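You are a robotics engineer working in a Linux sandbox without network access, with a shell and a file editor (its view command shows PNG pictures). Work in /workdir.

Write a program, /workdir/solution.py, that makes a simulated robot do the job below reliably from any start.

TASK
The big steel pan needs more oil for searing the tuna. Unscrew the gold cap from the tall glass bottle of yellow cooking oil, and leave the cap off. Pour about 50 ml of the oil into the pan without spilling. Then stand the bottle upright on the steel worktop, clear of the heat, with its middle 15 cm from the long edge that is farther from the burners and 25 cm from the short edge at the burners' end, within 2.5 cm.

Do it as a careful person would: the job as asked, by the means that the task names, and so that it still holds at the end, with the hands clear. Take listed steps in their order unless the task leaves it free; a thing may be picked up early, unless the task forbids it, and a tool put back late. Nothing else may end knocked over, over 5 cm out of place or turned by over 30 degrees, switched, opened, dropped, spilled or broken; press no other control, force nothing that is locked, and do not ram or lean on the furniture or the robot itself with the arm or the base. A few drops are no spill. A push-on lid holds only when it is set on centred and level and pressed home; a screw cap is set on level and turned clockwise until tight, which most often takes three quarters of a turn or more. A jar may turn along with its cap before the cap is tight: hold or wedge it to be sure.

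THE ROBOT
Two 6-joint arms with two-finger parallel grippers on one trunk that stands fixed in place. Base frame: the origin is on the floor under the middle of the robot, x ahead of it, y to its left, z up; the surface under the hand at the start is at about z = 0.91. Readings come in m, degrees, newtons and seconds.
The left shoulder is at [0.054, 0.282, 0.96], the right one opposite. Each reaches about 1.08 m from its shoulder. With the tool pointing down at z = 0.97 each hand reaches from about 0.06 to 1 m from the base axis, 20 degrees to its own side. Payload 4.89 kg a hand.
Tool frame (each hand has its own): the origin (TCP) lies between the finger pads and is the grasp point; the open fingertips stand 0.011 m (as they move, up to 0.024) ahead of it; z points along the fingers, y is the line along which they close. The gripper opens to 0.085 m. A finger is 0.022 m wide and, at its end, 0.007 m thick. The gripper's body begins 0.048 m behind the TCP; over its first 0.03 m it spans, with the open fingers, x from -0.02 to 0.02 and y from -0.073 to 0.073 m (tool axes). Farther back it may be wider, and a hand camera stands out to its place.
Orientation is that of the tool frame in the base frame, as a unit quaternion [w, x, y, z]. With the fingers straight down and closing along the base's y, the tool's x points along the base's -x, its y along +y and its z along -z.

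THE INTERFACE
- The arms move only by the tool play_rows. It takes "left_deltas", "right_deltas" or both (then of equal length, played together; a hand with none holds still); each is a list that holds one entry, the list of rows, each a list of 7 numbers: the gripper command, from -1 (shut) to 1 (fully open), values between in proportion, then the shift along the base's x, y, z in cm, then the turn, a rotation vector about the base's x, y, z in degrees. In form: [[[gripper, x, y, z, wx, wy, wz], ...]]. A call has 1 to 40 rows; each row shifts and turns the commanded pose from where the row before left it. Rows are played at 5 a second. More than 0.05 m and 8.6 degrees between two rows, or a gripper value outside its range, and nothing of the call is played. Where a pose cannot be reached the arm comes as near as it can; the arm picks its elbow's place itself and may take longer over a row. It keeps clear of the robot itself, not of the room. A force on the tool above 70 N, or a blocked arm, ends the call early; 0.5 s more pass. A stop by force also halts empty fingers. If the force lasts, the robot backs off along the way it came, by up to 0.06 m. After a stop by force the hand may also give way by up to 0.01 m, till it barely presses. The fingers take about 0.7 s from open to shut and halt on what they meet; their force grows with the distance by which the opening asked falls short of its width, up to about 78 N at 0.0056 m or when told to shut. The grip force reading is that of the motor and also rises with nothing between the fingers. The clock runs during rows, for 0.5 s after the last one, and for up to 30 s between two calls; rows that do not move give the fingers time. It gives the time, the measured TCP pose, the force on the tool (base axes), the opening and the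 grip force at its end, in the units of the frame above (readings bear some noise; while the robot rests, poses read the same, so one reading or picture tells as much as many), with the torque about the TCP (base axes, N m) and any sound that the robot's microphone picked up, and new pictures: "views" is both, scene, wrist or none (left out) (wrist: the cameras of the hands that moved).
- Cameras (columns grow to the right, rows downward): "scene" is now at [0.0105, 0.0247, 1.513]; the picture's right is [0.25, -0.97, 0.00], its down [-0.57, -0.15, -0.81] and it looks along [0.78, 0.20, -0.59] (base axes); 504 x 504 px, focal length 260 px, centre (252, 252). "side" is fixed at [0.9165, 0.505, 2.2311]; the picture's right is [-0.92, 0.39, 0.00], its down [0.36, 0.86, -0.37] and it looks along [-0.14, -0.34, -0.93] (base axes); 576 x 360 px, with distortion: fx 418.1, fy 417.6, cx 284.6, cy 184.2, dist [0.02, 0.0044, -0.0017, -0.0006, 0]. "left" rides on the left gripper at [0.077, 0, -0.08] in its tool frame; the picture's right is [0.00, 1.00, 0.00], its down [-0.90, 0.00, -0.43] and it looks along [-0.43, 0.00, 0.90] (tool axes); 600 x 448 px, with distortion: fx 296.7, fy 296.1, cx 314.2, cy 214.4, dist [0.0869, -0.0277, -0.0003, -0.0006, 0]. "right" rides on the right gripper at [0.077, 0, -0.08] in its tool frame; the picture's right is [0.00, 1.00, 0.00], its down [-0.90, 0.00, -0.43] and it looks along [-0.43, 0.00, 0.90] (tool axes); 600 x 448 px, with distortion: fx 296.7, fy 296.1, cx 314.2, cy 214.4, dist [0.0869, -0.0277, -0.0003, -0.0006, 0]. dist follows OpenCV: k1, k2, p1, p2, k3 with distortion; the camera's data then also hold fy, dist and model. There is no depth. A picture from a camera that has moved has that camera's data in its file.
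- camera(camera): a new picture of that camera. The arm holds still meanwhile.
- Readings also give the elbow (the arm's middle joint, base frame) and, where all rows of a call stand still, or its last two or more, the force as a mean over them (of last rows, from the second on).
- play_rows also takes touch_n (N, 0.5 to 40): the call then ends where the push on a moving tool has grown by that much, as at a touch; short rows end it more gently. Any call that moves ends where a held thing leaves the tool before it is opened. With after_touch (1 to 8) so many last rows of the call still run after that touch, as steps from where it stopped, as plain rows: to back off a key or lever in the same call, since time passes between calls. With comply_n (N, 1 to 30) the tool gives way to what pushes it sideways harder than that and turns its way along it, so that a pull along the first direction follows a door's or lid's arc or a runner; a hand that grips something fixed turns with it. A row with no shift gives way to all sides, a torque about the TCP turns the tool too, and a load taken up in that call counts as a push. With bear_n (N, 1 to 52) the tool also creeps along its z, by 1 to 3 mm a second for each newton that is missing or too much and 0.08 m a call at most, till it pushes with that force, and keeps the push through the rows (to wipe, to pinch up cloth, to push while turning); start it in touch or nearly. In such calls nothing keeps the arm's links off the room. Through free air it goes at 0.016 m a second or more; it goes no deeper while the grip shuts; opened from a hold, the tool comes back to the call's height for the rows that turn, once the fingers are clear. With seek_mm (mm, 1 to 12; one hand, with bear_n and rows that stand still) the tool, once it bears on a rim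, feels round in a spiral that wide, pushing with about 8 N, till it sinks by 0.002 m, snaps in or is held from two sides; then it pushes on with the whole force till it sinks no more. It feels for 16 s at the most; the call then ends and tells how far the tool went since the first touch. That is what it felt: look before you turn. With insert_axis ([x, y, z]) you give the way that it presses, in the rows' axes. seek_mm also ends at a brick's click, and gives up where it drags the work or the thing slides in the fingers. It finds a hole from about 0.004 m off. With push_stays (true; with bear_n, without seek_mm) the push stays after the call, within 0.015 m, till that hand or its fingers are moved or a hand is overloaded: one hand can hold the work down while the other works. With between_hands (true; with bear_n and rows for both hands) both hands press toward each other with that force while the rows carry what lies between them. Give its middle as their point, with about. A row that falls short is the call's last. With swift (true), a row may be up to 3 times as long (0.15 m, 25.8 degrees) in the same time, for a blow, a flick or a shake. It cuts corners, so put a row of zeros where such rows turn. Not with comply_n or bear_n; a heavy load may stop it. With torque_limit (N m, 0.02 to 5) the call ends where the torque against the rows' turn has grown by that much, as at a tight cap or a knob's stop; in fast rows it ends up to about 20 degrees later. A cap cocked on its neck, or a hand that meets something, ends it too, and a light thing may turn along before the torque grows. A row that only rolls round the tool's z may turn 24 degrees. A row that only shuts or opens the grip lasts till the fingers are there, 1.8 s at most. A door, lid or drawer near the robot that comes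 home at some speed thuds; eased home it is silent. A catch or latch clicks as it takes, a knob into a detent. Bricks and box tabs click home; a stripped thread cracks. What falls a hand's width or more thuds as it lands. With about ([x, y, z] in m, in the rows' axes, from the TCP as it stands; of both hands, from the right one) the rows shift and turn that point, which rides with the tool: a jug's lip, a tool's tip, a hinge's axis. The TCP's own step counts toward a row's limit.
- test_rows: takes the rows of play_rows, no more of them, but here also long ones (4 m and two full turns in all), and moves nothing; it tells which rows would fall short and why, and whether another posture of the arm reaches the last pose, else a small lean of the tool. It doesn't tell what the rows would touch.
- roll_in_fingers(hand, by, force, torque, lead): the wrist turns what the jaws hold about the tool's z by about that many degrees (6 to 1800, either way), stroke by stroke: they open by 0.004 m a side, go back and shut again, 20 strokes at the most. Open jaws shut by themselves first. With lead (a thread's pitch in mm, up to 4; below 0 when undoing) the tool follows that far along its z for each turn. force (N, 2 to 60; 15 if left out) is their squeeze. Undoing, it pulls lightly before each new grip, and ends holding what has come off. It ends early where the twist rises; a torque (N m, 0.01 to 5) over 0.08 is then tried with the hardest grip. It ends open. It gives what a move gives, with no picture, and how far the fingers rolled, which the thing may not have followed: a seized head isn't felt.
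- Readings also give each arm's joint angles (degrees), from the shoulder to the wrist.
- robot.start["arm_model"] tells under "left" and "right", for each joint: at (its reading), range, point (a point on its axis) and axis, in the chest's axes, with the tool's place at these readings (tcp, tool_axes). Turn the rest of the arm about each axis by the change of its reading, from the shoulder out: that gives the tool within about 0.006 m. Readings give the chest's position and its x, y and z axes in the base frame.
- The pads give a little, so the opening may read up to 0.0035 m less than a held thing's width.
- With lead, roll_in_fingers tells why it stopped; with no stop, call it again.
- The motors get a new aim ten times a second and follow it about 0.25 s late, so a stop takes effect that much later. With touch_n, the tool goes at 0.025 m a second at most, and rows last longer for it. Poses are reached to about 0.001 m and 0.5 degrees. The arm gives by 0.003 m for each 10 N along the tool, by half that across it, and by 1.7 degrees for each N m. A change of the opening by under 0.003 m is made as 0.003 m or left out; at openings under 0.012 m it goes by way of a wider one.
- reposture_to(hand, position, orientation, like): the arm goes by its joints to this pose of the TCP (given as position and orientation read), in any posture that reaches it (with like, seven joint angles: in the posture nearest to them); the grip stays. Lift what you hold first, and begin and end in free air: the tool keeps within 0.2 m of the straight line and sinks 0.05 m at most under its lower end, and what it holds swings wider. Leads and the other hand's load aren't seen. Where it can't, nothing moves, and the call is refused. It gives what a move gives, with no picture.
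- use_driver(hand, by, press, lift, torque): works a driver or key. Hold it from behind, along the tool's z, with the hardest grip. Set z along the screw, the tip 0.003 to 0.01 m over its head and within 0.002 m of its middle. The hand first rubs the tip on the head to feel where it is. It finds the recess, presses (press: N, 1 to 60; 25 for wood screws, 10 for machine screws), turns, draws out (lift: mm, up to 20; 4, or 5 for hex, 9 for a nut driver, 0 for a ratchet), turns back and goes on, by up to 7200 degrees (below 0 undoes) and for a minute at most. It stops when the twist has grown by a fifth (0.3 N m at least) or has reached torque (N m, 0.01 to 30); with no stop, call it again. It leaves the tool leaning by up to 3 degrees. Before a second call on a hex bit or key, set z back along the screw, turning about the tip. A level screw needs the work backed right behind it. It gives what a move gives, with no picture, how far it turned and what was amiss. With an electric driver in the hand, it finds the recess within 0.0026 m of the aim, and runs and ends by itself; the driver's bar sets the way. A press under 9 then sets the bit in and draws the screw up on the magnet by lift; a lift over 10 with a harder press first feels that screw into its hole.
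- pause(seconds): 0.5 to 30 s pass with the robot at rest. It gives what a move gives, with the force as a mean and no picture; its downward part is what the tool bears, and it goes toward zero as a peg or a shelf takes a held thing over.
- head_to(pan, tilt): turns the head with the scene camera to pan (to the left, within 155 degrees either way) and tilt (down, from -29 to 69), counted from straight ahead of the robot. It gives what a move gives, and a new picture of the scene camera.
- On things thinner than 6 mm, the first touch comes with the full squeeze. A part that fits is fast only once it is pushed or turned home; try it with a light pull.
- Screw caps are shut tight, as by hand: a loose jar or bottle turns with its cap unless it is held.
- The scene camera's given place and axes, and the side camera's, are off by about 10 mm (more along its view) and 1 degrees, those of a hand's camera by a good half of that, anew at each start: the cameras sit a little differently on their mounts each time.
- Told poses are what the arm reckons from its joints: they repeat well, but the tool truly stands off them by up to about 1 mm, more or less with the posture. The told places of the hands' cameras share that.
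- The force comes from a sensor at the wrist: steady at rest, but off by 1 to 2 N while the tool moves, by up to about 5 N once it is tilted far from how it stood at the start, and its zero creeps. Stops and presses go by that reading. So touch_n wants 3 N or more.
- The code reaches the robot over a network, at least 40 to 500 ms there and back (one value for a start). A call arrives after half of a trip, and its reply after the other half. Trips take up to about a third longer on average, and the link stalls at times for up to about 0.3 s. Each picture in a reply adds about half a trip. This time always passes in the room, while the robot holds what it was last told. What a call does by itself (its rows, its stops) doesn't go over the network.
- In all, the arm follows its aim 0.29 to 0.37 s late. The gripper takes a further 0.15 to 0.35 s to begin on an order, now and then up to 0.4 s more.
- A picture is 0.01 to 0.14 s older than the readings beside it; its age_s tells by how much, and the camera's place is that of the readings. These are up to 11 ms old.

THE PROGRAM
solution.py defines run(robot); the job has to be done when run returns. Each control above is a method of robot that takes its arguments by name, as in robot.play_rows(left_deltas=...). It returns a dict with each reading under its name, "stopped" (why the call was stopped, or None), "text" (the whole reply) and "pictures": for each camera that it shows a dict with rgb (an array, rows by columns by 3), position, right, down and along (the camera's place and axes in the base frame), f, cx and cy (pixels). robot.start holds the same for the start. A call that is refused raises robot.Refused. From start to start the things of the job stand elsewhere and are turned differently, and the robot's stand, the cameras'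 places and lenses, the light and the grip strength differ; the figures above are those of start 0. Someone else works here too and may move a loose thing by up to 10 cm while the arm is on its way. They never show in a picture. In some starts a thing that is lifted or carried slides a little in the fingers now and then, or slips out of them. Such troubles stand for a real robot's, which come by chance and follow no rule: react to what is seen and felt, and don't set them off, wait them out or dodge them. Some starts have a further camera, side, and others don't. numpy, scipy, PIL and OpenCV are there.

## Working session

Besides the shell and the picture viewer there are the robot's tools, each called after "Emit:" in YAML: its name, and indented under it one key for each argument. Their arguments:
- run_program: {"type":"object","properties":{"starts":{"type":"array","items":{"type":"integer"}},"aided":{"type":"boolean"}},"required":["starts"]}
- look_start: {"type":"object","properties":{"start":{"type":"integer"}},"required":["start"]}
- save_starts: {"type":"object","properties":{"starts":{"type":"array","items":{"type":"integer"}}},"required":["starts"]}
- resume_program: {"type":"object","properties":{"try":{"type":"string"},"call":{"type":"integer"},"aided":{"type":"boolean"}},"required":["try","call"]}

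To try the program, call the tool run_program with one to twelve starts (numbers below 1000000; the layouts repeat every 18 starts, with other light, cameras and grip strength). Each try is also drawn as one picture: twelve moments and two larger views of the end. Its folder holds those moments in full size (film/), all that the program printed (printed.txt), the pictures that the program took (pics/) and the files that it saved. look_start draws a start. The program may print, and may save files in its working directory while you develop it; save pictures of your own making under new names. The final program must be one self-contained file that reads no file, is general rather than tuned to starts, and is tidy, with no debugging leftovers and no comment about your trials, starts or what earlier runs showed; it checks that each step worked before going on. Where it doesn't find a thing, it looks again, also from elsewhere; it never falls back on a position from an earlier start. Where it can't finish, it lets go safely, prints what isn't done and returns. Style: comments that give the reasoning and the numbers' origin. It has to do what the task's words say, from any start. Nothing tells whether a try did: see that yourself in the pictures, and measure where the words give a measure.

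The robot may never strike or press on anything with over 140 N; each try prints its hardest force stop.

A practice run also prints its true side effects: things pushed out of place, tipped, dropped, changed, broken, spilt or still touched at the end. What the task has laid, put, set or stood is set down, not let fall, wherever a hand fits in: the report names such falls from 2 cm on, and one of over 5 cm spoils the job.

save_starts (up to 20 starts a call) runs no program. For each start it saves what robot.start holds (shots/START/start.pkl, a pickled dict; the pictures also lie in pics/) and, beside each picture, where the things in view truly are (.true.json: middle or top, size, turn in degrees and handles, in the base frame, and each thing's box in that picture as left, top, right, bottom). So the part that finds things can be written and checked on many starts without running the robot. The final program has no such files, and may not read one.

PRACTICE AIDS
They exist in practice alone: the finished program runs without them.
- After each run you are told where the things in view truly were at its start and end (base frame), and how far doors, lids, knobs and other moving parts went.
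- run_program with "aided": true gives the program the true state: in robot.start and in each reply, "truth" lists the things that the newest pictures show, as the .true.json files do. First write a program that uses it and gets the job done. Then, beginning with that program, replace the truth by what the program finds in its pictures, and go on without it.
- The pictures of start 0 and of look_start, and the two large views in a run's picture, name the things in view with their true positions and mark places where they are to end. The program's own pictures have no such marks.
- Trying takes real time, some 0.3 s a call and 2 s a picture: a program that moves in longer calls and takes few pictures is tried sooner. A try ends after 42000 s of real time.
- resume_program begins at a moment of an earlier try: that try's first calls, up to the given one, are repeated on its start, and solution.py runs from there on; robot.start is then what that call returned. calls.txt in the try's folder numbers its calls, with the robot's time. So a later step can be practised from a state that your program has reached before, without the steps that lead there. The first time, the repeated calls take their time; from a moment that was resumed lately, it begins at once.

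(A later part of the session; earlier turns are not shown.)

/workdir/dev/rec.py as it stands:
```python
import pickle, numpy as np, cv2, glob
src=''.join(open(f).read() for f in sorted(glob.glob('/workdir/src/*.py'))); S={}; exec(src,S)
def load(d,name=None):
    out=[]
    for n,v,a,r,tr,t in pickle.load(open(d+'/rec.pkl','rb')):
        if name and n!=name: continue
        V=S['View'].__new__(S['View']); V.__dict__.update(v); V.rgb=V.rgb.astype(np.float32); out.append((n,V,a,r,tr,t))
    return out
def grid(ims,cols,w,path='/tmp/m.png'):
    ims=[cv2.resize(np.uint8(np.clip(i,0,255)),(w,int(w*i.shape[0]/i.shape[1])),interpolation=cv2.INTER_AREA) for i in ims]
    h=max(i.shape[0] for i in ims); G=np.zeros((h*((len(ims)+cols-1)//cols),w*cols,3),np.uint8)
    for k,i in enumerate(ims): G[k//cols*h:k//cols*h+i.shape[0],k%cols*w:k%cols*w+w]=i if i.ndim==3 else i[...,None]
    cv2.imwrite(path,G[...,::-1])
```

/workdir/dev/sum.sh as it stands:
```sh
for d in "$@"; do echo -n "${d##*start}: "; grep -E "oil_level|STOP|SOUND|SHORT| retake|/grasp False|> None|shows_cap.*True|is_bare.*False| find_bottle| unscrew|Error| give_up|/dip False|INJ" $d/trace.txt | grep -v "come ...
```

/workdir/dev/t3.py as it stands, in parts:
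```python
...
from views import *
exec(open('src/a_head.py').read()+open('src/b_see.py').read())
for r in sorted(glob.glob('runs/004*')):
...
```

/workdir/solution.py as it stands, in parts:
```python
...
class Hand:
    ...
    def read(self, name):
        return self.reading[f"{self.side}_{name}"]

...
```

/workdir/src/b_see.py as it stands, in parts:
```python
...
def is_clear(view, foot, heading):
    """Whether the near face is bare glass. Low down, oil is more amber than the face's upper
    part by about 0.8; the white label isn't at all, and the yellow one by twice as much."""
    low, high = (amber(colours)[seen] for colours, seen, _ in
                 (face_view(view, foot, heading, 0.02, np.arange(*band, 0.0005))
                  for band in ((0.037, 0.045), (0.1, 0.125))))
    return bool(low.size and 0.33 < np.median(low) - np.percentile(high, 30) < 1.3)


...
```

Emit:
run_program:
  starts: [56,43,8096,3601,3604,3605,3610,3615,3616]
  aided: true

```text
start 56: the program ran to its end; ended at 167 s after 75 calls; force stops 0; side effects: none; picture: runs/017_start56/film.png
truly, at the start (base frame, m): canola oil bottle middle [0.623, -0.28, 1.054], turned 176.0 degrees; saute pan middle [0.942, 0.206, 0.993], turned 38.0 degrees; island back strip top [0.37, -0.43, 0.91], turned 90.0 degrees; lid middle [0.623, -0.28, 1.191], turned 176.0 degrees
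truly, at the end (base frame, m): canola oil bottle middle [0.394, 0.102, 1.054], turned 85.0 degrees; saute pan middle [0.942, 0.206, 0.993], turned 38.0 degrees; island back strip top [0.37, -0.43, 0.91], turned 90.0 degrees; pepper mill middle [0.56, -0.59, 1.0], turned 90.0 degrees; lid middle [0.388, -0.265, 0.92], turned -82.0 degrees; timer dial middle [0.58, -0.424, 0.941], turned to 0.0 degrees (shut 0.0, open 240.0); timer start button middle [0.596, -0.479, 0.934], slid to -0.0 (shut 0.0, open 0.002); kitchen timer middle [0.58, -0.45, 0.921], turned 90.0 degrees
truly, parts that move: timer dial turns from 0 (shut) to 240 (open) degrees: 0 at the start, 0 to 0 on the way, 0 at the end; timer start button slides from 0 (shut) to 2 (open) mm: -0 at the start, -0 to -0 on the way, -0 at the end; left burner knob turns from 0 (shut) to 180 (open) degrees: 0 at the start, 0 to 0 on the way, 0 at the end; right burner knob turns from 0 (shut) to 180 (open) degrees: 0 at the start, 0 to 0 on the way, 0 at the end; pilot igniter button slides from 0 (shut) to 5 (open) mm: -0 at the start, -0 to -0 on the way, -0 at the end; top island drawer slides from 0 (shut) to 475 (open) mm: 0 at the start, 0 to 0 on the way, 0 at the end
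Done: the cap is off, 50 ml are poured, the bottle stands at its place.

start 43: the program ran to its end; ended at 172 s after 75 calls; force stops 0; side effects: none; picture: runs/017_start43/film.png
truly, at the start (base frame, m): canola oil bottle middle [0.623, -0.115, 1.054], turned -12.0 degrees; saute pan middle [0.942, 0.256, 0.993], turned 38.0 degrees; island back strip top [0.37, -0.38, 0.91], turned 90.0 degrees; lid middle [0.623, -0.115, 1.191], turned -12.0 degrees
truly, at the end (base frame, m): canola oil bottle middle [0.391, 0.151, 1.054], turned -95.0 degrees; saute pan middle [0.942, 0.256, 0.993], turned 38.0 degrees; island back strip top [0.37, -0.38, 0.91], turned 90.0 degrees; pepper mill middle [0.56, -0.54, 1.0], turned 90.0 degrees; lid middle [0.387, -0.261, 0.92], turned 106.0 degrees; timer dial middle [0.58, -0.374, 0.941], turned to 0.0 degrees (shut 0.0, open 240.0); timer start button middle [0.596, -0.429, 0.934], slid to -0.0 (shut 0.0, open 0.002); kitchen timer middle [0.58, -0.4, 0.921], turned 90.0 degrees
truly, parts that move: timer dial turns from 0 (shut) to 240 (open) degrees: 0 at the start, 0 to 0 on the way, 0 at the end; timer start button slides from 0 (shut) to 2 (open) mm: -0 at the start, -0 to -0 on the way, -0 at the end; pilot igniter button slides from 0 (shut) to 5 (open) mm: -0 at the start, -0 to -0 on the way, -0 at the end; left burner knob turns from 0 (shut) to 180 (open) degrees: 0 at the start, 0 to 0 on the way, 0 at the end; right burner knob turns from 0 (shut) to 180 (open) degrees: 0 at the start, 0 to 0 on the way, 0 at the end
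Done: the cap is off, 50 ml are poured, the bottle stands at its place.

start 8096: the program ran to its end; ended at 208 s after 90 calls; force stops 0; side effects: none; picture: runs/017_start8096/film.png
truly, at the start (base frame, m): canola oil bottle middle [0.607, -0.085, 1.054], turned 48.0 degrees; saute pan middle [0.942, 0.306, 0.993], turned 38.0 degrees; island back strip top [0.37, -0.33, 0.91], turned 90.0 degrees; lid middle [0.607, -0.085, 1.191], turned 48.0 degrees
truly, at the end (base frame, m): canola oil bottle middle [0.389, 0.194, 1.054], turned 86.0 degrees; saute pan middle [0.942, 0.306, 0.993], turned 38.0 degrees; island back strip top [0.37, -0.33, 0.91], turned 90.0 degrees; pepper mill middle [0.56, -0.49, 1.0], turned 90.0 degrees; lid middle [0.387, -0.26, 0.92], turned -79.0 degrees; timer dial middle [0.58, -0.324, 0.941], turned to 0.0 degrees (shut 0.0, open 240.0); timer start button middle [0.596, -0.379, 0.934], slid to -0.0 (shut 0.0, open 0.002)
truly, parts that move: timer dial turns from 0 (shut) to 240 (open) degrees: 0 at the start, 0 to 0 on the way, 0 at the end; timer start button slides from 0 (shut) to 2 (open) mm: -0 at the start, -0 to -0 on the way, -0 at the end; pilot igniter button slides from 0 (shut) to 5 (open) mm: -0 at the start, -0 to -0 on the way, -0 at the end; left burner knob turns from 0 (shut) to 180 (open) degrees: 0 at the start, 0 to 0 on the way, 0 at the end; right burner knob turns from 0 (shut) to 180 (open) degrees: 0 at the start, 0 to 0 on the way, 0 at the end
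Done: the cap is off, 50 ml are poured, the bottle stands at its place.

start 3601: the program ran to its end; ended at 156 s after 75 calls; force stops 0; side effects: none; picture: runs/017_start3601/film.png
truly, at the start (base frame, m): canola oil bottle middle [0.658, -0.24, 1.054], turned 0.0 degrees; saute pan middle [0.942, 0.206, 0.993], turned 38.0 degrees; island back strip top [0.37, -0.43, 0.91], turned 90.0 degrees; lid middle [0.658, -0.24, 1.191], turned 0.0 degrees
truly, at the end (base frame, m): canola oil bottle middle [0.396, 0.106, 1.054], turned -95.0 degrees; saute pan middle [0.942, 0.206, 0.993], turned 38.0 degrees; island back strip top [0.37, -0.43, 0.91], turned 90.0 degrees; pepper mill middle [0.56, -0.59, 1.0], turned 90.0 degrees; lid middle [0.383, -0.263, 0.92], turned 107.0 degrees; timer dial middle [0.58, -0.424, 0.941], turned to 0.0 degrees (shut 0.0, open 240.0); timer start button middle [0.596, -0.479, 0.934], slid to -0.0 (shut 0.0, open 0.002); kitchen timer middle [0.58, -0.45, 0.921], turned 90.0 degrees
truly, parts that move: timer dial turns from 0 (shut) to 240 (open) degrees: 0 at the start, 0 to 0 on the way, 0 at the end; timer start button slides from 0 (shut) to 2 (open) mm: -0 at the start, -0 to -0 on the way, -0 at the end; pilot igniter button slides from 0 (shut) to 5 (open) mm: -0 at the start, -0 to -0 on the way, -0 at the end; left burner knob turns from 0 (shut) to 180 (open) degrees: 0 at the start, 0 to 0 on the way, 0 at the end; right burner knob turns from 0 (shut) to 180 (open) degrees: 0 at the start, 0 to 0 on the way, 0 at the end
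Done: the cap is off, 50 ml are poured, the bottle stands at its place.

start 3604: the program ran to its end; ended at 191 s after 90 calls; force stops 0; side effects: none; picture: runs/017_start3604/film.png
truly, at the start (base frame, m): canola oil bottle middle [0.674, -0.212, 1.054], turned 15.0 degrees; saute pan middle [0.942, 0.206, 0.993], turned 38.0 degrees; island back strip top [0.37, -0.43, 0.91], turned 90.0 degrees; lid middle [0.674, -0.212, 1.191], turned 15.0 degrees
truly, at the end (base frame, m): canola oil bottle middle [0.388, 0.092, 1.054], turned 84.0 degrees; saute pan middle [0.942, 0.206, 0.993], turned 38.0 degrees; island back strip top [0.37, -0.43, 0.91], turned 90.0 degrees; pepper mill middle [0.56, -0.59, 1.0], turned 90.0 degrees; lid middle [0.384, -0.26, 0.92], turned -83.0 degrees; timer dial middle [0.58, -0.424, 0.941], turned to 0.0 degrees (shut 0.0, open 240.0); timer start button middle [0.596, -0.479, 0.934], slid to -0.0 (shut 0.0, open 0.002); kitchen timer middle [0.58, -0.45, 0.921], turned 90.0 degrees
truly, parts that move: timer dial turns from 0 (shut) to 240 (open) degrees: 0 at the start, 0 to 0 on the way, 0 at the end; timer start button slides from 0 (shut) to 2 (open) mm: -0 at the start, -0 to -0 on the way, -0 at the end; pilot igniter button slides from 0 (shut) to 5 (open) mm: -0 at the start, -0 to -0 on the way, -0 at the end; left burner knob turns from 0 (shut) to 180 (open) degrees: 0 at the start, 0 to 0 on the way, 0 at the end; right burner knob turns from 0 (shut) to 180 (open) degrees: 0 at the start, 0 to 0 on the way, 0 at the end
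Done: the cap is off, 50 ml are poured, the bottle stands at its place.

start 3605: the program ran to its end; ended at 173 s after 75 calls; force stops 0; side effects: none; picture: runs/017_start3605/film.png
truly, at the start (base frame, m): canola oil bottle middle [0.536, -0.222, 1.054], turned -80.0 degrees; saute pan middle [0.942, 0.206, 0.993], turned 38.0 degrees; island back strip top [0.37, -0.43, 0.91], turned 90.0 degrees; lid middle [0.536, -0.222, 1.191], turned -80.0 degrees
truly, at the end (base frame, m): canola oil bottle middle [0.391, 0.095, 1.054], turned -97.0 degrees; saute pan middle [0.942, 0.206, 0.993], turned 38.0 degrees; island back strip top [0.37, -0.43, 0.91], turned 90.0 degrees; pepper mill middle [0.56, -0.59, 1.0], turned 90.0 degrees; lid middle [0.391, -0.265, 0.92], turned 104.0 degrees; timer dial middle [0.58, -0.424, 0.941], turned to 0.0 degrees (shut 0.0, open 240.0); timer start button middle [0.596, -0.479, 0.934], slid to -0.0 (shut 0.0, open 0.002); kitchen timer middle [0.58, -0.45, 0.921], turned 90.0 degrees
truly, parts that move: timer dial turns from 0 (shut) to 240 (open) degrees: 0 at the start, 0 to 0 on the way, 0 at the end; timer start button slides from 0 (shut) to 2 (open) mm: -0 at the start, -0 to -0 on the way, -0 at the end; pilot igniter button slides from 0 (shut) to 5 (open) mm: -0 at the start, -0 to -0 on the way, -0 at the end; left burner knob turns from 0 (shut) to 180 (open) degrees: 0 at the start, 0 to 0 on the way, 0 at the end; right burner knob turns from 0 (shut) to 180 (open) degrees: 0 at the start, 0 to 0 on the way, 0 at the end
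Done: the cap is off, 50 ml are poured, the bottle stands at its place.

start 3610: the program ran to its end; ended at 189 s after 75 calls; force stops 0; side effects: none; picture: runs/017_start3610/film.png
truly, at the start (base frame, m): canola oil bottle middle [0.609, -0.264, 1.054], turned 157.0 degrees; saute pan middle [0.942, 0.206, 0.993], turned 38.0 degrees; island back strip top [0.37, -0.43, 0.91], turned 90.0 degrees; lid middle [0.609, -0.264, 1.191], turned 157.0 degrees
truly, at the end (base frame, m): canola oil bottle middle [0.389, 0.098, 1.054], turned 85.0 degrees; saute pan middle [0.942, 0.206, 0.993], turned 38.0 degrees; island back strip top [0.37, -0.43, 0.91], turned 90.0 degrees; pepper mill middle [0.56, -0.59, 1.0], turned 90.0 degrees; lid middle [0.389, -0.259, 0.92], turned -80.0 degrees; timer dial middle [0.58, -0.424, 0.941], turned to 0.0 degrees (shut 0.0, open 240.0); timer start button middle [0.596, -0.479, 0.934], slid to -0.0 (shut 0.0, open 0.002); kitchen timer middle [0.58, -0.45, 0.921], turned 90.0 degrees
truly, parts that move: timer dial turns from 0 (shut) to 240 (open) degrees: 0 at the start, 0 to 0 on the way, 0 at the end; timer start button slides from 0 (shut) to 2 (open) mm: -0 at the start, -0 to -0 on the way, -0 at the end; left burner knob turns from 0 (shut) to 180 (open) degrees: 0 at the start, 0 to 0 on the way, 0 at the end; pilot igniter button slides from 0 (shut) to 5 (open) mm: -0 at the start, -0 to -0 on the way, -0 at the end; right burner knob turns from 0 (shut) to 180 (open) degrees: 0 at the start, 0 to 0 on the way, 0 at the end; top island drawer slides from 0 (shut) to 475 (open) mm: 0 at the start, 0 to 0 on the way, 0 at the end
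Done: the cap is off, 50 ml are poured, the bottle stands at its place.

start 3615: the program ran to its end; ended at 167 s after 75 calls; force stops 0; side effects: none; picture: runs/017_start3615/film.png
truly, at the start (base frame, m): canola oil bottle middle [0.554, -0.233, 1.054], turned 162.0 degrees; saute pan middle [0.942, 0.256, 0.993], turned 38.0 degrees; island back strip top [0.37, -0.38, 0.91], turned 90.0 degrees; lid middle [0.554, -0.233, 1.191], turned 162.0 degrees
truly, at the end (base frame, m): canola oil bottle middle [0.387, 0.144, 1.054], turned 85.0 degrees; saute pan middle [0.942, 0.256, 0.993], turned 38.0 degrees; island back strip top [0.37, -0.38, 0.91], turned 90.0 degrees; pepper mill middle [0.56, -0.54, 1.0], turned 90.0 degrees; lid middle [0.383, -0.262, 0.92], turned -81.0 degrees; timer dial middle [0.58, -0.374, 0.941], turned to 0.0 degrees (shut 0.0, open 240.0); timer start button middle [0.596, -0.429, 0.934], slid to -0.0 (shut 0.0, open 0.002); kitchen timer middle [0.58, -0.4, 0.921], turned 90.0 degrees
truly, parts that move: timer dial turns from 0 (shut) to 240 (open) degrees: 0 at the start, 0 to 0 on the way, 0 at the end; timer start button slides from 0 (shut) to 2 (open) mm: -0 at the start, -0 to -0 on the way, -0 at the end; pilot igniter button slides from 0 (shut) to 5 (open) mm: -0 at the start, -0 to -0 on the way, -0 at the end; left burner knob turns from 0 (shut) to 180 (open) degrees: 0 at the start, 0 to 0 on the way, 0 at the end; right burner knob turns from 0 (shut) to 180 (open) degrees: 0 at the start, 0 to 0 on the way, 0 at the end
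Done: the cap is off, 50 ml are poured, the bottle stands at its place.

start 3616: the program ran to its end; ended at 220 s after 93 calls; force stops 0; side effects: none; picture: runs/017_start3616/film.png
truly, at the start (base frame, m): canola oil bottle middle [0.516, -0.056, 1.054], turned -93.0 degrees; saute pan middle [0.942, 0.206, 0.993], turned 38.0 degrees; island back strip top [0.37, -0.43, 0.91], turned 90.0 degrees; lid middle [0.516, -0.056, 1.191], turned -93.0 degrees
truly, at the end (base frame, m): canola oil bottle middle [0.39, 0.098, 1.054], turned -96.0 degrees; saute pan middle [0.942, 0.206, 0.993], turned 38.0 degrees; island back strip top [0.37, -0.43, 0.91], turned 90.0 degrees; pepper mill middle [0.56, -0.59, 1.0], turned 90.0 degrees; lid middle [0.391, -0.262, 0.92], turned 94.0 degrees; timer dial middle [0.58, -0.424, 0.941], turned to 0.0 degrees (shut 0.0, open 240.0); timer start button middle [0.596, -0.479, 0.934], slid to -0.0 (shut 0.0, open 0.002); kitchen timer middle [0.58, -0.45, 0.921], turned 90.0 degrees
truly, parts that move: timer dial turns from 0 (shut) to 240 (open) degrees: 0 at the start, 0 to 0 on the way, 0 at the end; timer start button slides from 0 (shut) to 2 (open) mm: -0 at the start, -0 to -0 on the way, -0 at the end; pilot igniter button slides from 0 (shut) to 5 (open) mm: -0 at the start, -0 to -0 on the way, -0 at the end; left burner knob turns from 0 (shut) to 180 (open) degrees: 0 at the start, 0 to 0 on the way, 0 at the end
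Done: the cap is off, 50 ml are poured, the bottle stands at its place.
```

```bash
cd /workdir; bash dev/sum.sh runs/017*; cat > dev/t18.py <<'EOF'
from rec import *
for d in sorted(glob.glob('runs/017_*')):
    n,V,a,r,tr,t=load(d,'oil_level')[0]
    H=np.arange(-.02,.16,.0002); c,seen,_=S['face_view'](V,a[0],a[1],.02,H); k=seen.all(axis=1)
    cl=[]
    for n,V,a,r,tr,t in load(d,'is_clear'):
        low,high=(S['amber'](c)[s] for c,s,_ in (S['face_view'](V,a[0],a[1],.02,np.arange(*b,.0005)) for b in((.037,.045),(.1,.125))))
        cl.append('%.2f'%(np.median(low)-np.percentile(high,30)))
    print(d[14:],'view %.0f-%.0f'%(1e3*H[k][0],1e3*H[k][-1]),cl,end=' | ')
EOF
python dev/t18.py; echo; cat src/*.py > solution.py; python -c "import solution"; md5sum solution.py
python -c "
s=[20016,733,98103,4002,560707,1232,81909,65531,702,2065,440,11177]; print([x%18 for x in s])"
```

```text
3601: find_bottle;unscrew;0.0874;0.0870;0.0876;
3604: find_bottle;unscrew;0.0674;0.0672;0.0672;
3605: find_bottle;unscrew;0.0752;0.0752;0.0752;
3610: find_bottle;unscrew;0.0854;0.0856;0.0856;
3615: find_bottle;unscrew;0.0794;0.0786;0.0788;
3616: find_bottle;unscrew;0.0690;0.0680;0.0684;
43: find_bottle;unscrew;0.0798;0.0796;0.0798;
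56: find_bottle;unscrew;0.0832;0.0830;0.0834;
8096: find_bottle;unscrew;0.0724;0.0722;0.0722;
3601 view 21-129 ['1.13'] | 3604 view 16-132 ['0.02', '0.92'] | 3605 view 26-136 ['0.75'] | 3610 view 13-138 ['0.68'] | 3615 view 20-144 ['1.08'] | 3616 view 25-128 ['1.53', '0.98'] | 43 view 30-129 ['0.85'] | 56 view 30-126 ['0.94'] | 8096 view 14-144 ['0.01', '0.94'] | 
d4143b1216886951dde9e8bd9a631493  solution.py
[0, 13, 3, 6, 7, 8, 9, 11, 0, 13, 8, 17]
```

```bash
cd /workdir; cat > dev/t19.py <<'EOF'
from rec import *
R=[];ims=[]
for d in sorted(glob.glob('runs/01[234578]_*')):
    for n,V,a,r,tr,t in load(d,'is_clear'):
        g=lambda b:(lambda c,s,_:S['amber'](c)[s])(*S['face_view'](V,a[0],a[1],.02,np.arange(*b,.0005)))
        low=np.median(g((.037,.045)))
        c,s,sides=S['face_view'](V,a[0],a[1],.05,np.arange(.037,.045,.0005)); steel=np.median(S['amber'](c)[s&(abs(sides)>.038)])
        R.append((r,low-np.percentile(g((.1,.125)),30),low-np.median(g((.1,.115))),low-steel,d[5:8]))
        if not r or d[5:8]=='017': ims.append(S['face_view'](V,a[0],a[1],.04,np.arange(.02,.14,.0005))[0][::-1]*1.5)
for k,nm in((1,'now'),(2,'median .1-.115'),(3,'vs steel')):
    cl=[x[k] for x in R if x[0]]
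    print(nm,'clear n=%d mean %.2f sd %.2f range %.2f-%.2f'%(len(cl),np.mean(cl),np.std(cl),min(cl),max(cl)),'labels',np.round(sorted(float(x[k]) for x in R if not x[0]),2))
grid(ims,14,96)
EOF
python dev/t19.py
```

```text
now clear n=41 mean 0.95 sd 0.13 range 0.68-1.14 labels [-0.01  0.01  0.01  0.01  0.02  0.02  0.02  0.02  0.02  0.03  0.03  0.03
  0.04  1.53  1.57  1.62  1.63  1.65  1.66  1.74]
median .1-.115 clear n=41 mean 0.93 sd 0.12 range 0.68-1.12 labels [-0.01 -0.01 -0.    0.    0.01  0.01  0.01  0.01  0.01  0.02  0.02  0.03
  0.03  1.49  1.57  1.61  1.62  1.65  1.65  1.73]
vs steel clear n=41 mean 1.09 sd 0.16 range 0.76-1.34 labels [-0.12 -0.12 -0.12 -0.11 -0.1  -0.1  -0.09 -0.09 -0.08 -0.08 -0.08 -0.08
 -0.06  1.48  1.5   1.54  1.55  1.57  1.66  1.68]
```

View /tmp/m.png

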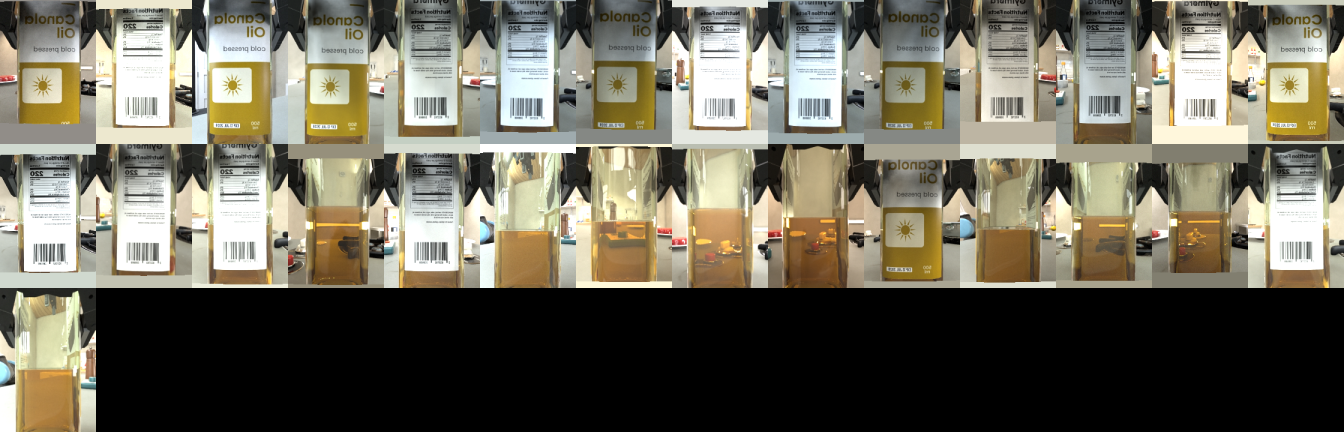

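```bash
cd /workdir; python - <<'EOF'
def sub(p,a,b):
    s=open(p).read(); assert s.count(a)==1,(p,a); open(p,'w').write(s.replace(a,b))
sub('src/b_see.py',"part by about 0.8; the white label isn't at all, and the yellow one by twice as much.","part by about 0.9; the white label isn't at all, and the yellow one by 1.6.")
sub('src/b_see.py',"np.percentile(high, 30) < 1.3)","np.percentile(high, 30) < 1.35)")
EOF
cat src/*.py > solution.py; python -c "import solution"; md5sum solution.py; grep -c -i -E "truth|pickle|open\(" solution.py
```

```text
dcbb0017d9c89d0b209f960d9ad3ffd5  solution.py
0
```

Emit:
run_program:
  starts: [20016,733,98103,4002,560707,1232,81909,65531,714,11177,2062,437]

```text
start 20016: the program ran to its end; ended at 250 s after 109 calls; force stops 0; side effects: none; picture: runs/018_start20016/film.png
truly, at the start (base frame, m): canola oil bottle middle [0.595, 0.002, 1.054], turned 33.0 degrees; saute pan middle [0.992, 0.256, 0.993], turned 38.0 degrees; island back strip top [0.42, -0.38, 0.91], turned 90.0 degrees; lid middle [0.595, 0.002, 1.191], turned 33.0 degrees
truly, at the end (base frame, m): canola oil bottle middle [0.434, 0.143, 1.054], turned 85.0 degrees; saute pan middle [0.992, 0.256, 0.993], turned 38.0 degrees; island back strip top [0.42, -0.38, 0.91], turned 90.0 degrees; pepper mill middle [0.61, -0.54, 1.0], turned 90.0 degrees; lid middle [0.438, -0.26, 0.92], turned -80.0 degrees
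truly, parts that move: pilot igniter button slides from 0 (shut) to 5 (open) mm: -0 at the start, -0 to -0 on the way, -0 at the end; timer dial turns from 0 (shut) to 240 (open) degrees: 0 at the start, 0 to 0 on the way, 0 at the end; left burner knob turns from 0 (shut) to 180 (open) degrees: 0 at the start, 0 to 0 on the way, 0 at the end; timer start button slides from 0 (shut) to 2 (open) mm: -0 at the start, -0 to -0 on the way, -0 at the end
Done: the cap is off, 49 ml are poured, the bottle stands at its place.

start 733: the program ran to its end; ended at 248 s after 103 calls; force stops 0; side effects: none; picture: runs/018_start733/film.png
truly, at the start (base frame, m): canola oil bottle middle [0.537, -0.133, 1.054], turned 4.0 degrees; saute pan middle [0.942, 0.256, 0.993], turned 38.0 degrees; island back strip top [0.37, -0.38, 0.91], turned 90.0 degrees; lid middle [0.537, -0.133, 1.191], turned 4.0 degrees
truly, at the end (base frame, m): canola oil bottle middle [0.391, 0.149, 1.054], turned 85.0 degrees; saute pan middle [0.942, 0.256, 0.993], turned 38.0 degrees; island back strip top [0.37, -0.38, 0.91], turned 90.0 degrees; pepper mill middle [0.56, -0.54, 1.0], turned 90.0 degrees; lid middle [0.392, -0.258, 0.92], turned -80.0 degrees; timer dial middle [0.58, -0.374, 0.941], turned to 0.0 degrees (shut 0.0, open 240.0); timer start button middle [0.596, -0.429, 0.934], slid to -0.0 (shut 0.0, open 0.002); kitchen timer middle [0.58, -0.4, 0.921], turned 90.0 degrees
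truly, parts that move: timer dial turns from 0 (shut) to 240 (open) degrees: 0 at the start, 0 to 0 on the way, 0 at the end; timer start button slides from 0 (shut) to 2 (open) mm: -0 at the start, -0 to -0 on the way, -0 at the end; pilot igniter button slides from 0 (shut) to 5 (open) mm: -0 at the start, -0 to -0 on the way, -0 at the end; left burner knob turns from 0 (shut) to 180 (open) degrees: 0 at the start, 0 to 0 on the way, 0 at the end; right burner knob turns from 0 (shut) to 180 (open) degrees: 0 at the start, 0 to 0 on the way, 0 at the end
Done: the cap is off, 52 ml are poured, the bottle stands at its place.

start 98103: the program ran to its end; ended at 252 s after 126 calls; force stops 0; side effects: none; picture: runs/018_start98103/film.png
truly, at the start (base frame, m): canola oil bottle middle [0.561, -0.105, 1.054], turned 101.0 degrees; saute pan middle [0.942, 0.206, 0.993], turned 38.0 degrees; island back strip top [0.37, -0.43, 0.91], turned 90.0 degrees; lid middle [0.561, -0.105, 1.191], turned 101.0 degrees
truly, at the end (base frame, m): canola oil bottle middle [0.39, 0.099, 1.054], turned 85.0 degrees; saute pan middle [0.942, 0.206, 0.993], turned 38.0 degrees; island back strip top [0.37, -0.43, 0.91], turned 90.0 degrees; pepper mill middle [0.56, -0.59, 1.0], turned 90.0 degrees; lid middle [0.39, -0.26, 0.92], turned -80.0 degrees; timer dial middle [0.58, -0.424, 0.941], turned to 0.0 degrees (shut 0.0, open 240.0); timer start button middle [0.596, -0.479, 0.934], slid to -0.0 (shut 0.0, open 0.002); kitchen timer middle [0.58, -0.45, 0.921], turned 90.0 degrees
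truly, parts that move: timer dial turns from 0 (shut) to 240 (open) degrees: 0 at the start, 0 to 0 on the way, 0 at the end; timer start button slides from 0 (shut) to 2 (open) mm: -0 at the start, -0 to -0 on the way, -0 at the end; pilot igniter button slides from 0 (shut) to 5 (open) mm: -0 at the start, -0 to -0 on the way, -0 at the end; left burner knob turns from 0 (shut) to 180 (open) degrees: 0 at the start, 0 to 0 on the way, 0 at the end; right burner knob turns from 0 (shut) to 180 (open) degrees: 0 at the start, 0 to 0 on the way, 0 at the end
Done: the cap is off, 50 ml are poured, the bottle stands at its place.

start 4002: the program ran to its end; ended at 221 s after 103 calls; force stops 0; side effects: none; picture: runs/018_start4002/film.png
truly, at the start (base frame, m): canola oil bottle middle [0.646, -0.095, 1.054], turned 53.0 degrees; saute pan middle [0.992, 0.256, 0.993], turned 38.0 degrees; island back strip top [0.42, -0.38, 0.91], turned 90.0 degrees; lid middle [0.646, -0.095, 1.191], turned 53.0 degrees
truly, at the end (base frame, m): canola oil bottle middle [0.437, 0.147, 1.054], turned 86.0 degrees; saute pan middle [0.992, 0.256, 0.993], turned 38.0 degrees; island back strip top [0.42, -0.38, 0.91], turned 90.0 degrees; pepper mill middle [0.61, -0.54, 1.0], turned 90.0 degrees; lid middle [0.44, -0.26, 0.92], turned -80.0 degrees
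truly, parts that move: pilot igniter button slides from 0 (shut) to 5 (open) mm: -0 at the start, -0 to -0 on the way, -0 at the end; timer dial turns from 0 (shut) to 240 (open) degrees: 0 at the start, 0 to 0 on the way, 0 at the end; left burner knob turns from 0 (shut) to 180 (open) degrees: 0 at the start, 0 to 0 on the way, 0 at the end; timer start button slides from 0 (shut) to 2 (open) mm: -0 at the start, -0 to -0 on the way, -0 at the end; right burner knob turns from 0 (shut) to 180 (open) degrees: 0 at the start, 0 to 0 on the way, 0 at the end
Done: the cap is off, 49 ml are poured, the bottle stands at its place.

start 560707: the program ran to its end; ended at 187 s after 88 calls; force stops 0; side effects: none; picture: runs/018_start560707/film.png
truly, at the start (base frame, m): canola oil bottle middle [0.623, -0.115, 1.054], turned -12.0 degrees; saute pan middle [0.942, 0.256, 0.993], turned 38.0 degrees; island back strip top [0.37, -0.38, 0.91], turned 90.0 degrees; lid middle [0.623, -0.115, 1.191], turned -12.0 degrees
truly, at the end (base frame, m): canola oil bottle middle [0.389, 0.144, 1.054], turned -95.0 degrees; saute pan middle [0.942, 0.256, 0.993], turned 38.0 degrees; island back strip top [0.37, -0.38, 0.91], turned 90.0 degrees; pepper mill middle [0.56, -0.54, 1.0], turned 90.0 degrees; lid middle [0.392, -0.26, 0.92], turned 99.0 degrees; timer dial middle [0.58, -0.374, 0.941], turned to 0.0 degrees (shut 0.0, open 240.0); timer start button middle [0.596, -0.429, 0.934], slid to -0.0 (shut 0.0, open 0.002); kitchen timer middle [0.58, -0.4, 0.921], turned 90.0 degrees
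truly, parts that move: timer dial turns from 0 (shut) to 240 (open) degrees: 0 at the start, 0 to 0 on the way, 0 at the end; timer start button slides from 0 (shut) to 2 (open) mm: -0 at the start, -0 to -0 on the way, -0 at the end; pilot igniter button slides from 0 (shut) to 5 (open) mm: -0 at the start, -0 to -0 on the way, -0 at the end; left burner knob turns from 0 (shut) to 180 (open) degrees: 0 at the start, 0 to 0 on the way, 0 at the end; right burner knob turns from 0 (shut) to 180 (open) degrees: 0 at the start, 0 to 0 on the way, 0 at the end
Done: the cap is off, 49 ml are poured, the bottle stands at its place.

start 1232: the program ran to its end; ended at 191 s after 91 calls; force stops 0; side effects: none; picture: runs/018_start1232/film.png
truly, at the start (base frame, m): canola oil bottle middle [0.607, -0.096, 1.054], turned 139.0 degrees; saute pan middle [0.992, 0.256, 0.993], turned 38.0 degrees; island back strip top [0.42, -0.38, 0.91], turned 90.0 degrees; lid middle [0.607, -0.096, 1.191], turned 139.0 degrees
truly, at the end (base frame, m): canola oil bottle middle [0.438, 0.149, 1.054], turned 85.0 degrees; saute pan middle [0.992, 0.256, 0.993], turned 38.0 degrees; island back strip top [0.42, -0.38, 0.91], turned 90.0 degrees; pepper mill middle [0.61, -0.54, 1.0], turned 90.0 degrees; lid middle [0.441, -0.258, 0.92], turned -79.0 degrees
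truly, parts that move: pilot igniter button slides from 0 (shut) to 5 (open) mm: -0 at the start, -0 to -0 on the way, -0 at the end; timer dial turns from 0 (shut) to 240 (open) degrees: 0 at the start, 0 to 0 on the way, 0 at the end; left burner knob turns from 0 (shut) to 180 (open) degrees: 0 at the start, 0 to 0 on the way, 0 at the end; timer start button slides from 0 (shut) to 2 (open) mm: -0 at the start, -0 to -0 on the way, -0 at the end; right burner knob turns from 0 (shut) to 180 (open) degrees: 0 at the start, 0 to 0 on the way, 0 at the end
Done: the cap is off, 48 ml are poured, the bottle stands at its place.

start 81909: the program ran to its end; ended at 227 s after 109 calls; force stops 0; side effects: none; picture: runs/018_start81909/film.png
truly, at the start (base frame, m): canola oil bottle middle [0.658, -0.086, 1.054], turned -153.0 degrees; saute pan middle [0.942, 0.256, 0.993], turned 38.0 degrees; island back strip top [0.37, -0.38, 0.91], turned 90.0 degrees; lid middle [0.658, -0.086, 1.191], turned -153.0 degrees
truly, at the end (base frame, m): canola oil bottle middle [0.385, 0.141, 1.054], turned -95.0 degrees; saute pan middle [0.942, 0.256, 0.993], turned 38.0 degrees; island back strip top [0.37, -0.38, 0.91], turned 90.0 degrees; pepper mill middle [0.56, -0.54, 1.0], turned 90.0 degrees; lid middle [0.385, -0.261, 0.92], turned 101.0 degrees; timer dial middle [0.58, -0.374, 0.941], turned to 0.0 degrees (shut 0.0, open 240.0); timer start button middle [0.596, -0.429, 0.934], slid to -0.0 (shut 0.0, open 0.002); kitchen timer middle [0.58, -0.4, 0.921], turned 90.0 degrees
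truly, parts that move: timer dial turns from 0 (shut) to 240 (open) degrees: 0 at the start, 0 to 0 on the way, 0 at the end; timer start button slides from 0 (shut) to 2 (open) mm: -0 at the start, -0 to -0 on the way, -0 at the end; pilot igniter button slides from 0 (shut) to 5 (open) mm: -0 at the start, -0 to -0 on the way, -0 at the end; left burner knob turns from 0 (shut) to 180 (open) degrees: 0 at the start, 0 to 0 on the way, 0 at the end; right burner knob turns from 0 (shut) to 180 (open) degrees: 0 at the start, 0 to 0 on the way, 0 at the end
Done: the cap is off, 51 ml are poured, the bottle stands at its place.

start 65531: the program ran to its end; ended at 176 s after 87 calls; force stops 0; side effects: none; picture: runs/018_start65531/film.png
truly, at the start (base frame, m): canola oil bottle middle [0.574, -0.184, 1.054], turned -177.0 degrees; saute pan middle [0.942, 0.256, 0.993], turned 38.0 degrees; island back strip top [0.37, -0.38, 0.91], turned 90.0 degrees; lid middle [0.574, -0.184, 1.191], turned -177.0 degrees
truly, at the end (base frame, m): canola oil bottle middle [0.388, 0.145, 1.054], turned 85.0 degrees; saute pan middle [0.942, 0.256, 0.993], turned 38.0 degrees; island back strip top [0.37, -0.38, 0.91], turned 90.0 degrees; pepper mill middle [0.56, -0.54, 1.0], turned 90.0 degrees; lid middle [0.388, -0.258, 0.92], turned -82.0 degrees; timer dial middle [0.58, -0.374, 0.941], turned to 0.0 degrees (shut 0.0, open 240.0); timer start button middle [0.596, -0.429, 0.934], slid to -0.0 (shut 0.0, open 0.002); kitchen timer middle [0.58, -0.4, 0.921], turned 90.0 degrees
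truly, parts that move: timer dial turns from 0 (shut) to 240 (open) degrees: 0 at the start, 0 to 0 on the way, 0 at the end; timer start button slides from 0 (shut) to 2 (open) mm: -0 at the start, -0 to -0 on the way, -0 at the end; pilot igniter button slides from 0 (shut) to 5 (open) mm: -0 at the start, -0 to -0 on the way, -0 at the end; left burner knob turns from 0 (shut) to 180 (open) degrees: 0 at the start, 0 to 0 on the way, 0 at the end; right burner knob turns from 0 (shut) to 180 (open) degrees: 0 at the start, 0 to 0 on the way, 0 at the end
Done: the cap is off, 51 ml are poured, the bottle stands at its place.

start 714: the program ran to its end; ended at 164 s after 75 calls; force stops 0; side effects: none; picture: runs/018_start714/film.png
truly, at the start (base frame, m): canola oil bottle middle [0.606, -0.073, 1.054], turned -42.0 degrees; saute pan middle [0.992, 0.206, 0.993], turned 38.0 degrees; island back strip top [0.42, -0.43, 0.91], turned 90.0 degrees; lid middle [0.606, -0.073, 1.191], turned -42.0 degrees
truly, at the end (base frame, m): canola oil bottle middle [0.435, 0.095, 1.054], turned -95.0 degrees; saute pan middle [0.992, 0.206, 0.993], turned 38.0 degrees; island back strip top [0.42, -0.43, 0.91], turned 90.0 degrees; lid middle [0.435, -0.26, 0.92], turned 102.0 degrees; pepper mill middle [0.61, -0.59, 1.0], turned 90.0 degrees
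truly, parts that move: pilot igniter button slides from 0 (shut) to 5 (open) mm: -0 at the start, -0 to -0 on the way, -0 at the end; timer dial turns from 0 (shut) to 240 (open) degrees: 0 at the start, 0 to 0 on the way, 0 at the end; left burner knob turns from 0 (shut) to 180 (open) degrees: 0 at the start, 0 to 0 on the way, 0 at the end; timer start button slides from 0 (shut) to 2 (open) mm: -0 at the start, -0 to -0 on the way, -0 at the end
Done: the cap is off, 49 ml are poured, the bottle stands at its place.

start 11177: the program ran to its end; ended at 213 s after 88 calls; force stops 0; side effects: none; picture: runs/018_start11177/film.png
truly, at the start (base frame, m): canola oil bottle middle [0.539, -0.076, 1.054], turned 169.0 degrees; saute pan middle [0.942, 0.306, 0.993], turned 38.0 degrees; island back strip top [0.37, -0.33, 0.91], turned 90.0 degrees; lid middle [0.539, -0.076, 1.191], turned 169.0 degrees
truly, at the end (base frame, m): canola oil bottle middle [0.394, 0.196, 1.054], turned 85.0 degrees; saute pan middle [0.942, 0.306, 0.993], turned 38.0 degrees; island back strip top [0.37, -0.33, 0.91], turned 90.0 degrees; pepper mill middle [0.56, -0.49, 1.0], turned 90.0 degrees; lid middle [0.395, -0.261, 0.92], turned -81.0 degrees; timer dial middle [0.58, -0.324, 0.941], turned to 0.0 degrees (shut 0.0, open 240.0); timer start button middle [0.596, -0.379, 0.934], slid to -0.0 (shut 0.0, open 0.002)
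truly, parts that move: timer dial turns from 0 (shut) to 240 (open) degrees: 0 at the start, 0 to 0 on the way, 0 at the end; timer start button slides from 0 (shut) to 2 (open) mm: -0 at the start, -0 to -0 on the way, -0 at the end; pilot igniter button slides from 0 (shut) to 5 (open) mm: -0 at the start, -0 to -0 on the way, -0 at the end; left burner knob turns from 0 (shut) to 180 (open) degrees: 0 at the start, 0 to 0 on the way, 0 at the end; right burner knob turns from 0 (shut) to 180 (open) degrees: 0 at the start, 0 to 0 on the way, 0 at the end
Done: the cap is off, 50 ml are poured, the bottle stands at its place.

start 2062: the program ran to its end; ended at 178 s after 75 calls; force stops 0; side effects: none; picture: runs/018_start2062/film.png
truly, at the start (base frame, m): canola oil bottle middle [0.609, -0.264, 1.054], turned 157.0 degrees; saute pan middle [0.942, 0.206, 0.993], turned 38.0 degrees; island back strip top [0.37, -0.43, 0.91], turned 90.0 degrees; lid middle [0.609, -0.264, 1.191], turned 157.0 degrees; timer dial middle [0.58, -0.424, 0.941], turned to 0.0 degrees (shut 0.0, open 240.0)
truly, at the end (base frame, m): canola oil bottle middle [0.388, 0.097, 1.054], turned 86.0 degrees; saute pan middle [0.942, 0.206, 0.993], turned 38.0 degrees; island back strip top [0.37, -0.43, 0.91], turned 90.0 degrees; pepper mill middle [0.56, -0.59, 1.0], turned 90.0 degrees; lid middle [0.389, -0.262, 0.92], turned -79.0 degrees; timer dial middle [0.58, -0.424, 0.941], turned to 0.0 degrees (shut 0.0, open 240.0); timer start button middle [0.596, -0.479, 0.934], slid to -0.0 (shut 0.0, open 0.002); kitchen timer middle [0.58, -0.45, 0.921], turned 90.0 degrees
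truly, parts that move: timer dial turns from 0 (shut) to 240 (open) degrees: 0 at the start, 0 to 0 on the way, 0 at the end; timer start button slides from 0 (shut) to 2 (open) mm: -0 at the start, -0 to -0 on the way, -0 at the end; pilot igniter button slides from 0 (shut) to 5 (open) mm: -0 at the start, -0 to -0 on the way, -0 at the end; left burner knob turns from 0 (shut) to 180 (open) degrees: 0 at the start, 0 to 0 on the way, 0 at the end; right burner knob turns from 0 (shut) to 180 (open) degrees: 0 at the start, 0 to 0 on the way, 0 at the end
Done: the cap is off, 50 ml are poured, the bottle stands at its place.

start 437: the program ran to its end; ended at 223 s after 114 calls; force stops 0; side effects: spilled 6 ml or g; something was spilt; picture: runs/018_start437/film.png
truly, at the start (base frame, m): canola oil bottle middle [0.536, -0.222, 1.054], turned -80.0 degrees; saute pan middle [0.942, 0.206, 0.993], turned 38.0 degrees; island back strip top [0.37, -0.43, 0.91], turned 90.0 degrees; lid middle [0.536, -0.222, 1.191], turned -80.0 degrees
truly, at the end (base frame, m): canola oil bottle middle [0.388, 0.097, 1.054], turned -95.0 degrees; saute pan middle [0.942, 0.206, 0.993], turned 38.0 degrees; island back strip top [0.37, -0.43, 0.91], turned 90.0 degrees; pepper mill middle [0.56, -0.59, 1.0], turned 90.0 degrees; lid middle [0.388, -0.259, 0.92], turned 97.0 degrees; timer dial middle [0.58, -0.424, 0.941], turned to 0.0 degrees (shut 0.0, open 240.0); timer start button middle [0.596, -0.479, 0.934], slid to -0.0 (shut 0.0, open 0.002); kitchen timer middle [0.58, -0.45, 0.921], turned 90.0 degrees
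truly, parts that move: timer dial turns from 0 (shut) to 240 (open) degrees: 0 at the start, 0 to 0 on the way, 0 at the end; timer start button slides from 0 (shut) to 2 (open) mm: -0 at the start, -0 to -0 on the way, -0 at the end; pilot igniter button slides from 0 (shut) to 5 (open) mm: -0 at the start, -0 to -0 on the way, -0 at the end; left burner knob turns from 0 (shut) to 180 (open) degrees: 0 at the start, 0 to 0 on the way, 0 at the end; right burner knob turns from 0 (shut) to 180 (open) degrees: 0 at the start, 0 to 0 on the way, 0 at the end
Done: the cap is off, 49 ml are poured, the bottle stands at its place.
```

```bash
cd /workdir; cp solution.py dev/solution_run018.py; awk 'NR>=52{printf "%s:%s %s | ", $1,$2,substr($4,1,4)}' runs/018_start437/calls.txt; echo; ls runs/018_start437/pics/*.png | xargs -n1 basename | tr '\n' ' '; python - <<'EOF'
import sys; sys.path.insert(0,'dev')
from gauges import *
fs=sorted(glob.glob('runs/018_start437/pics/*.png'))[-20:]
ims=[]
for f in fs:
    im=cv2.imread(f)[...,::-1]
    if 'left' in f: im=im[::-1,::-1]
    im=np.ascontiguousarray(im); cv2.putText(im,f.split('/')[-1][:5],(10,40),0,1.3,(255,255,0),3); ims.append(im)
grid(ims,5,300)
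EOF
```

```text
52:116.0 play | 53:116.1 came | 54:116.2 came | 55:119.2 play | 56:119.3 came | 57:120.5 play | 58:122.4 play | 59:122.5 came | 60:126.9 play | 61:127.0 came | 62:132.0 play | 63:135.8 play | 64:136.8 play | 65:138.7 play | 66:140.8 play | 67:140.9 came | 68:141.8 play | 69:141.9 came | 70:143.1 play | 71:145.0 play | 72:145.1 came | 73:149.5 play | 74:149.6 came | 75:154.6 play | 76:157.9 play | 77:158.8 play | 78:160.7 play | 79:162.9 play | 80:163.0 came | 81:164.0 play | 82:164.1 came | 83:165.2 play | 84:167.1 play | 85:167.2 came | 86:171.6 play | 87:171.7 came | 88:176.7 play | 89:180.0 play | 90:180.9 play | 91:182.8 play | 92:184.9 play | 93:185.0 came | 94:186.0 play | 95:186.1 came | 96:187.3 play | 97:189.2 play | 98:189.3 came | 99:193.9 play | 100:194.0 came | 101:199.0 play | 102:202.4 play | 103:203.3 play | 104:205.2 play | 105:207.4 play | 106:207.5 came | 107:210.5 play | 108:211.6 play | 109:214.9 play | 110:216.9 play | 111:218.2 play | 112:221.6 play | 113:221.6 came | 114:223.4 play | 
000_left.png 000_right.png 000_scene.png 000_side.png 003_left.png 006_left.png 008_left.png 011_left.png 014_scene.png 017_right.png 020_right.png 028_left.png 030_left.png 033_left.png 038_left.png 044_right.png 048_right.png 050_right.png 066_right.png 067_left.png 070_right.png 073_left.png 076_right.png 083_left.png 085_right.png 089_left.png 091_right.png 099_left.png 101_right.png 104_left.png 107_right.png 114_left.png 116_right.png 119_left.png 122_right.png 129_left.png 137_left.png 
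```

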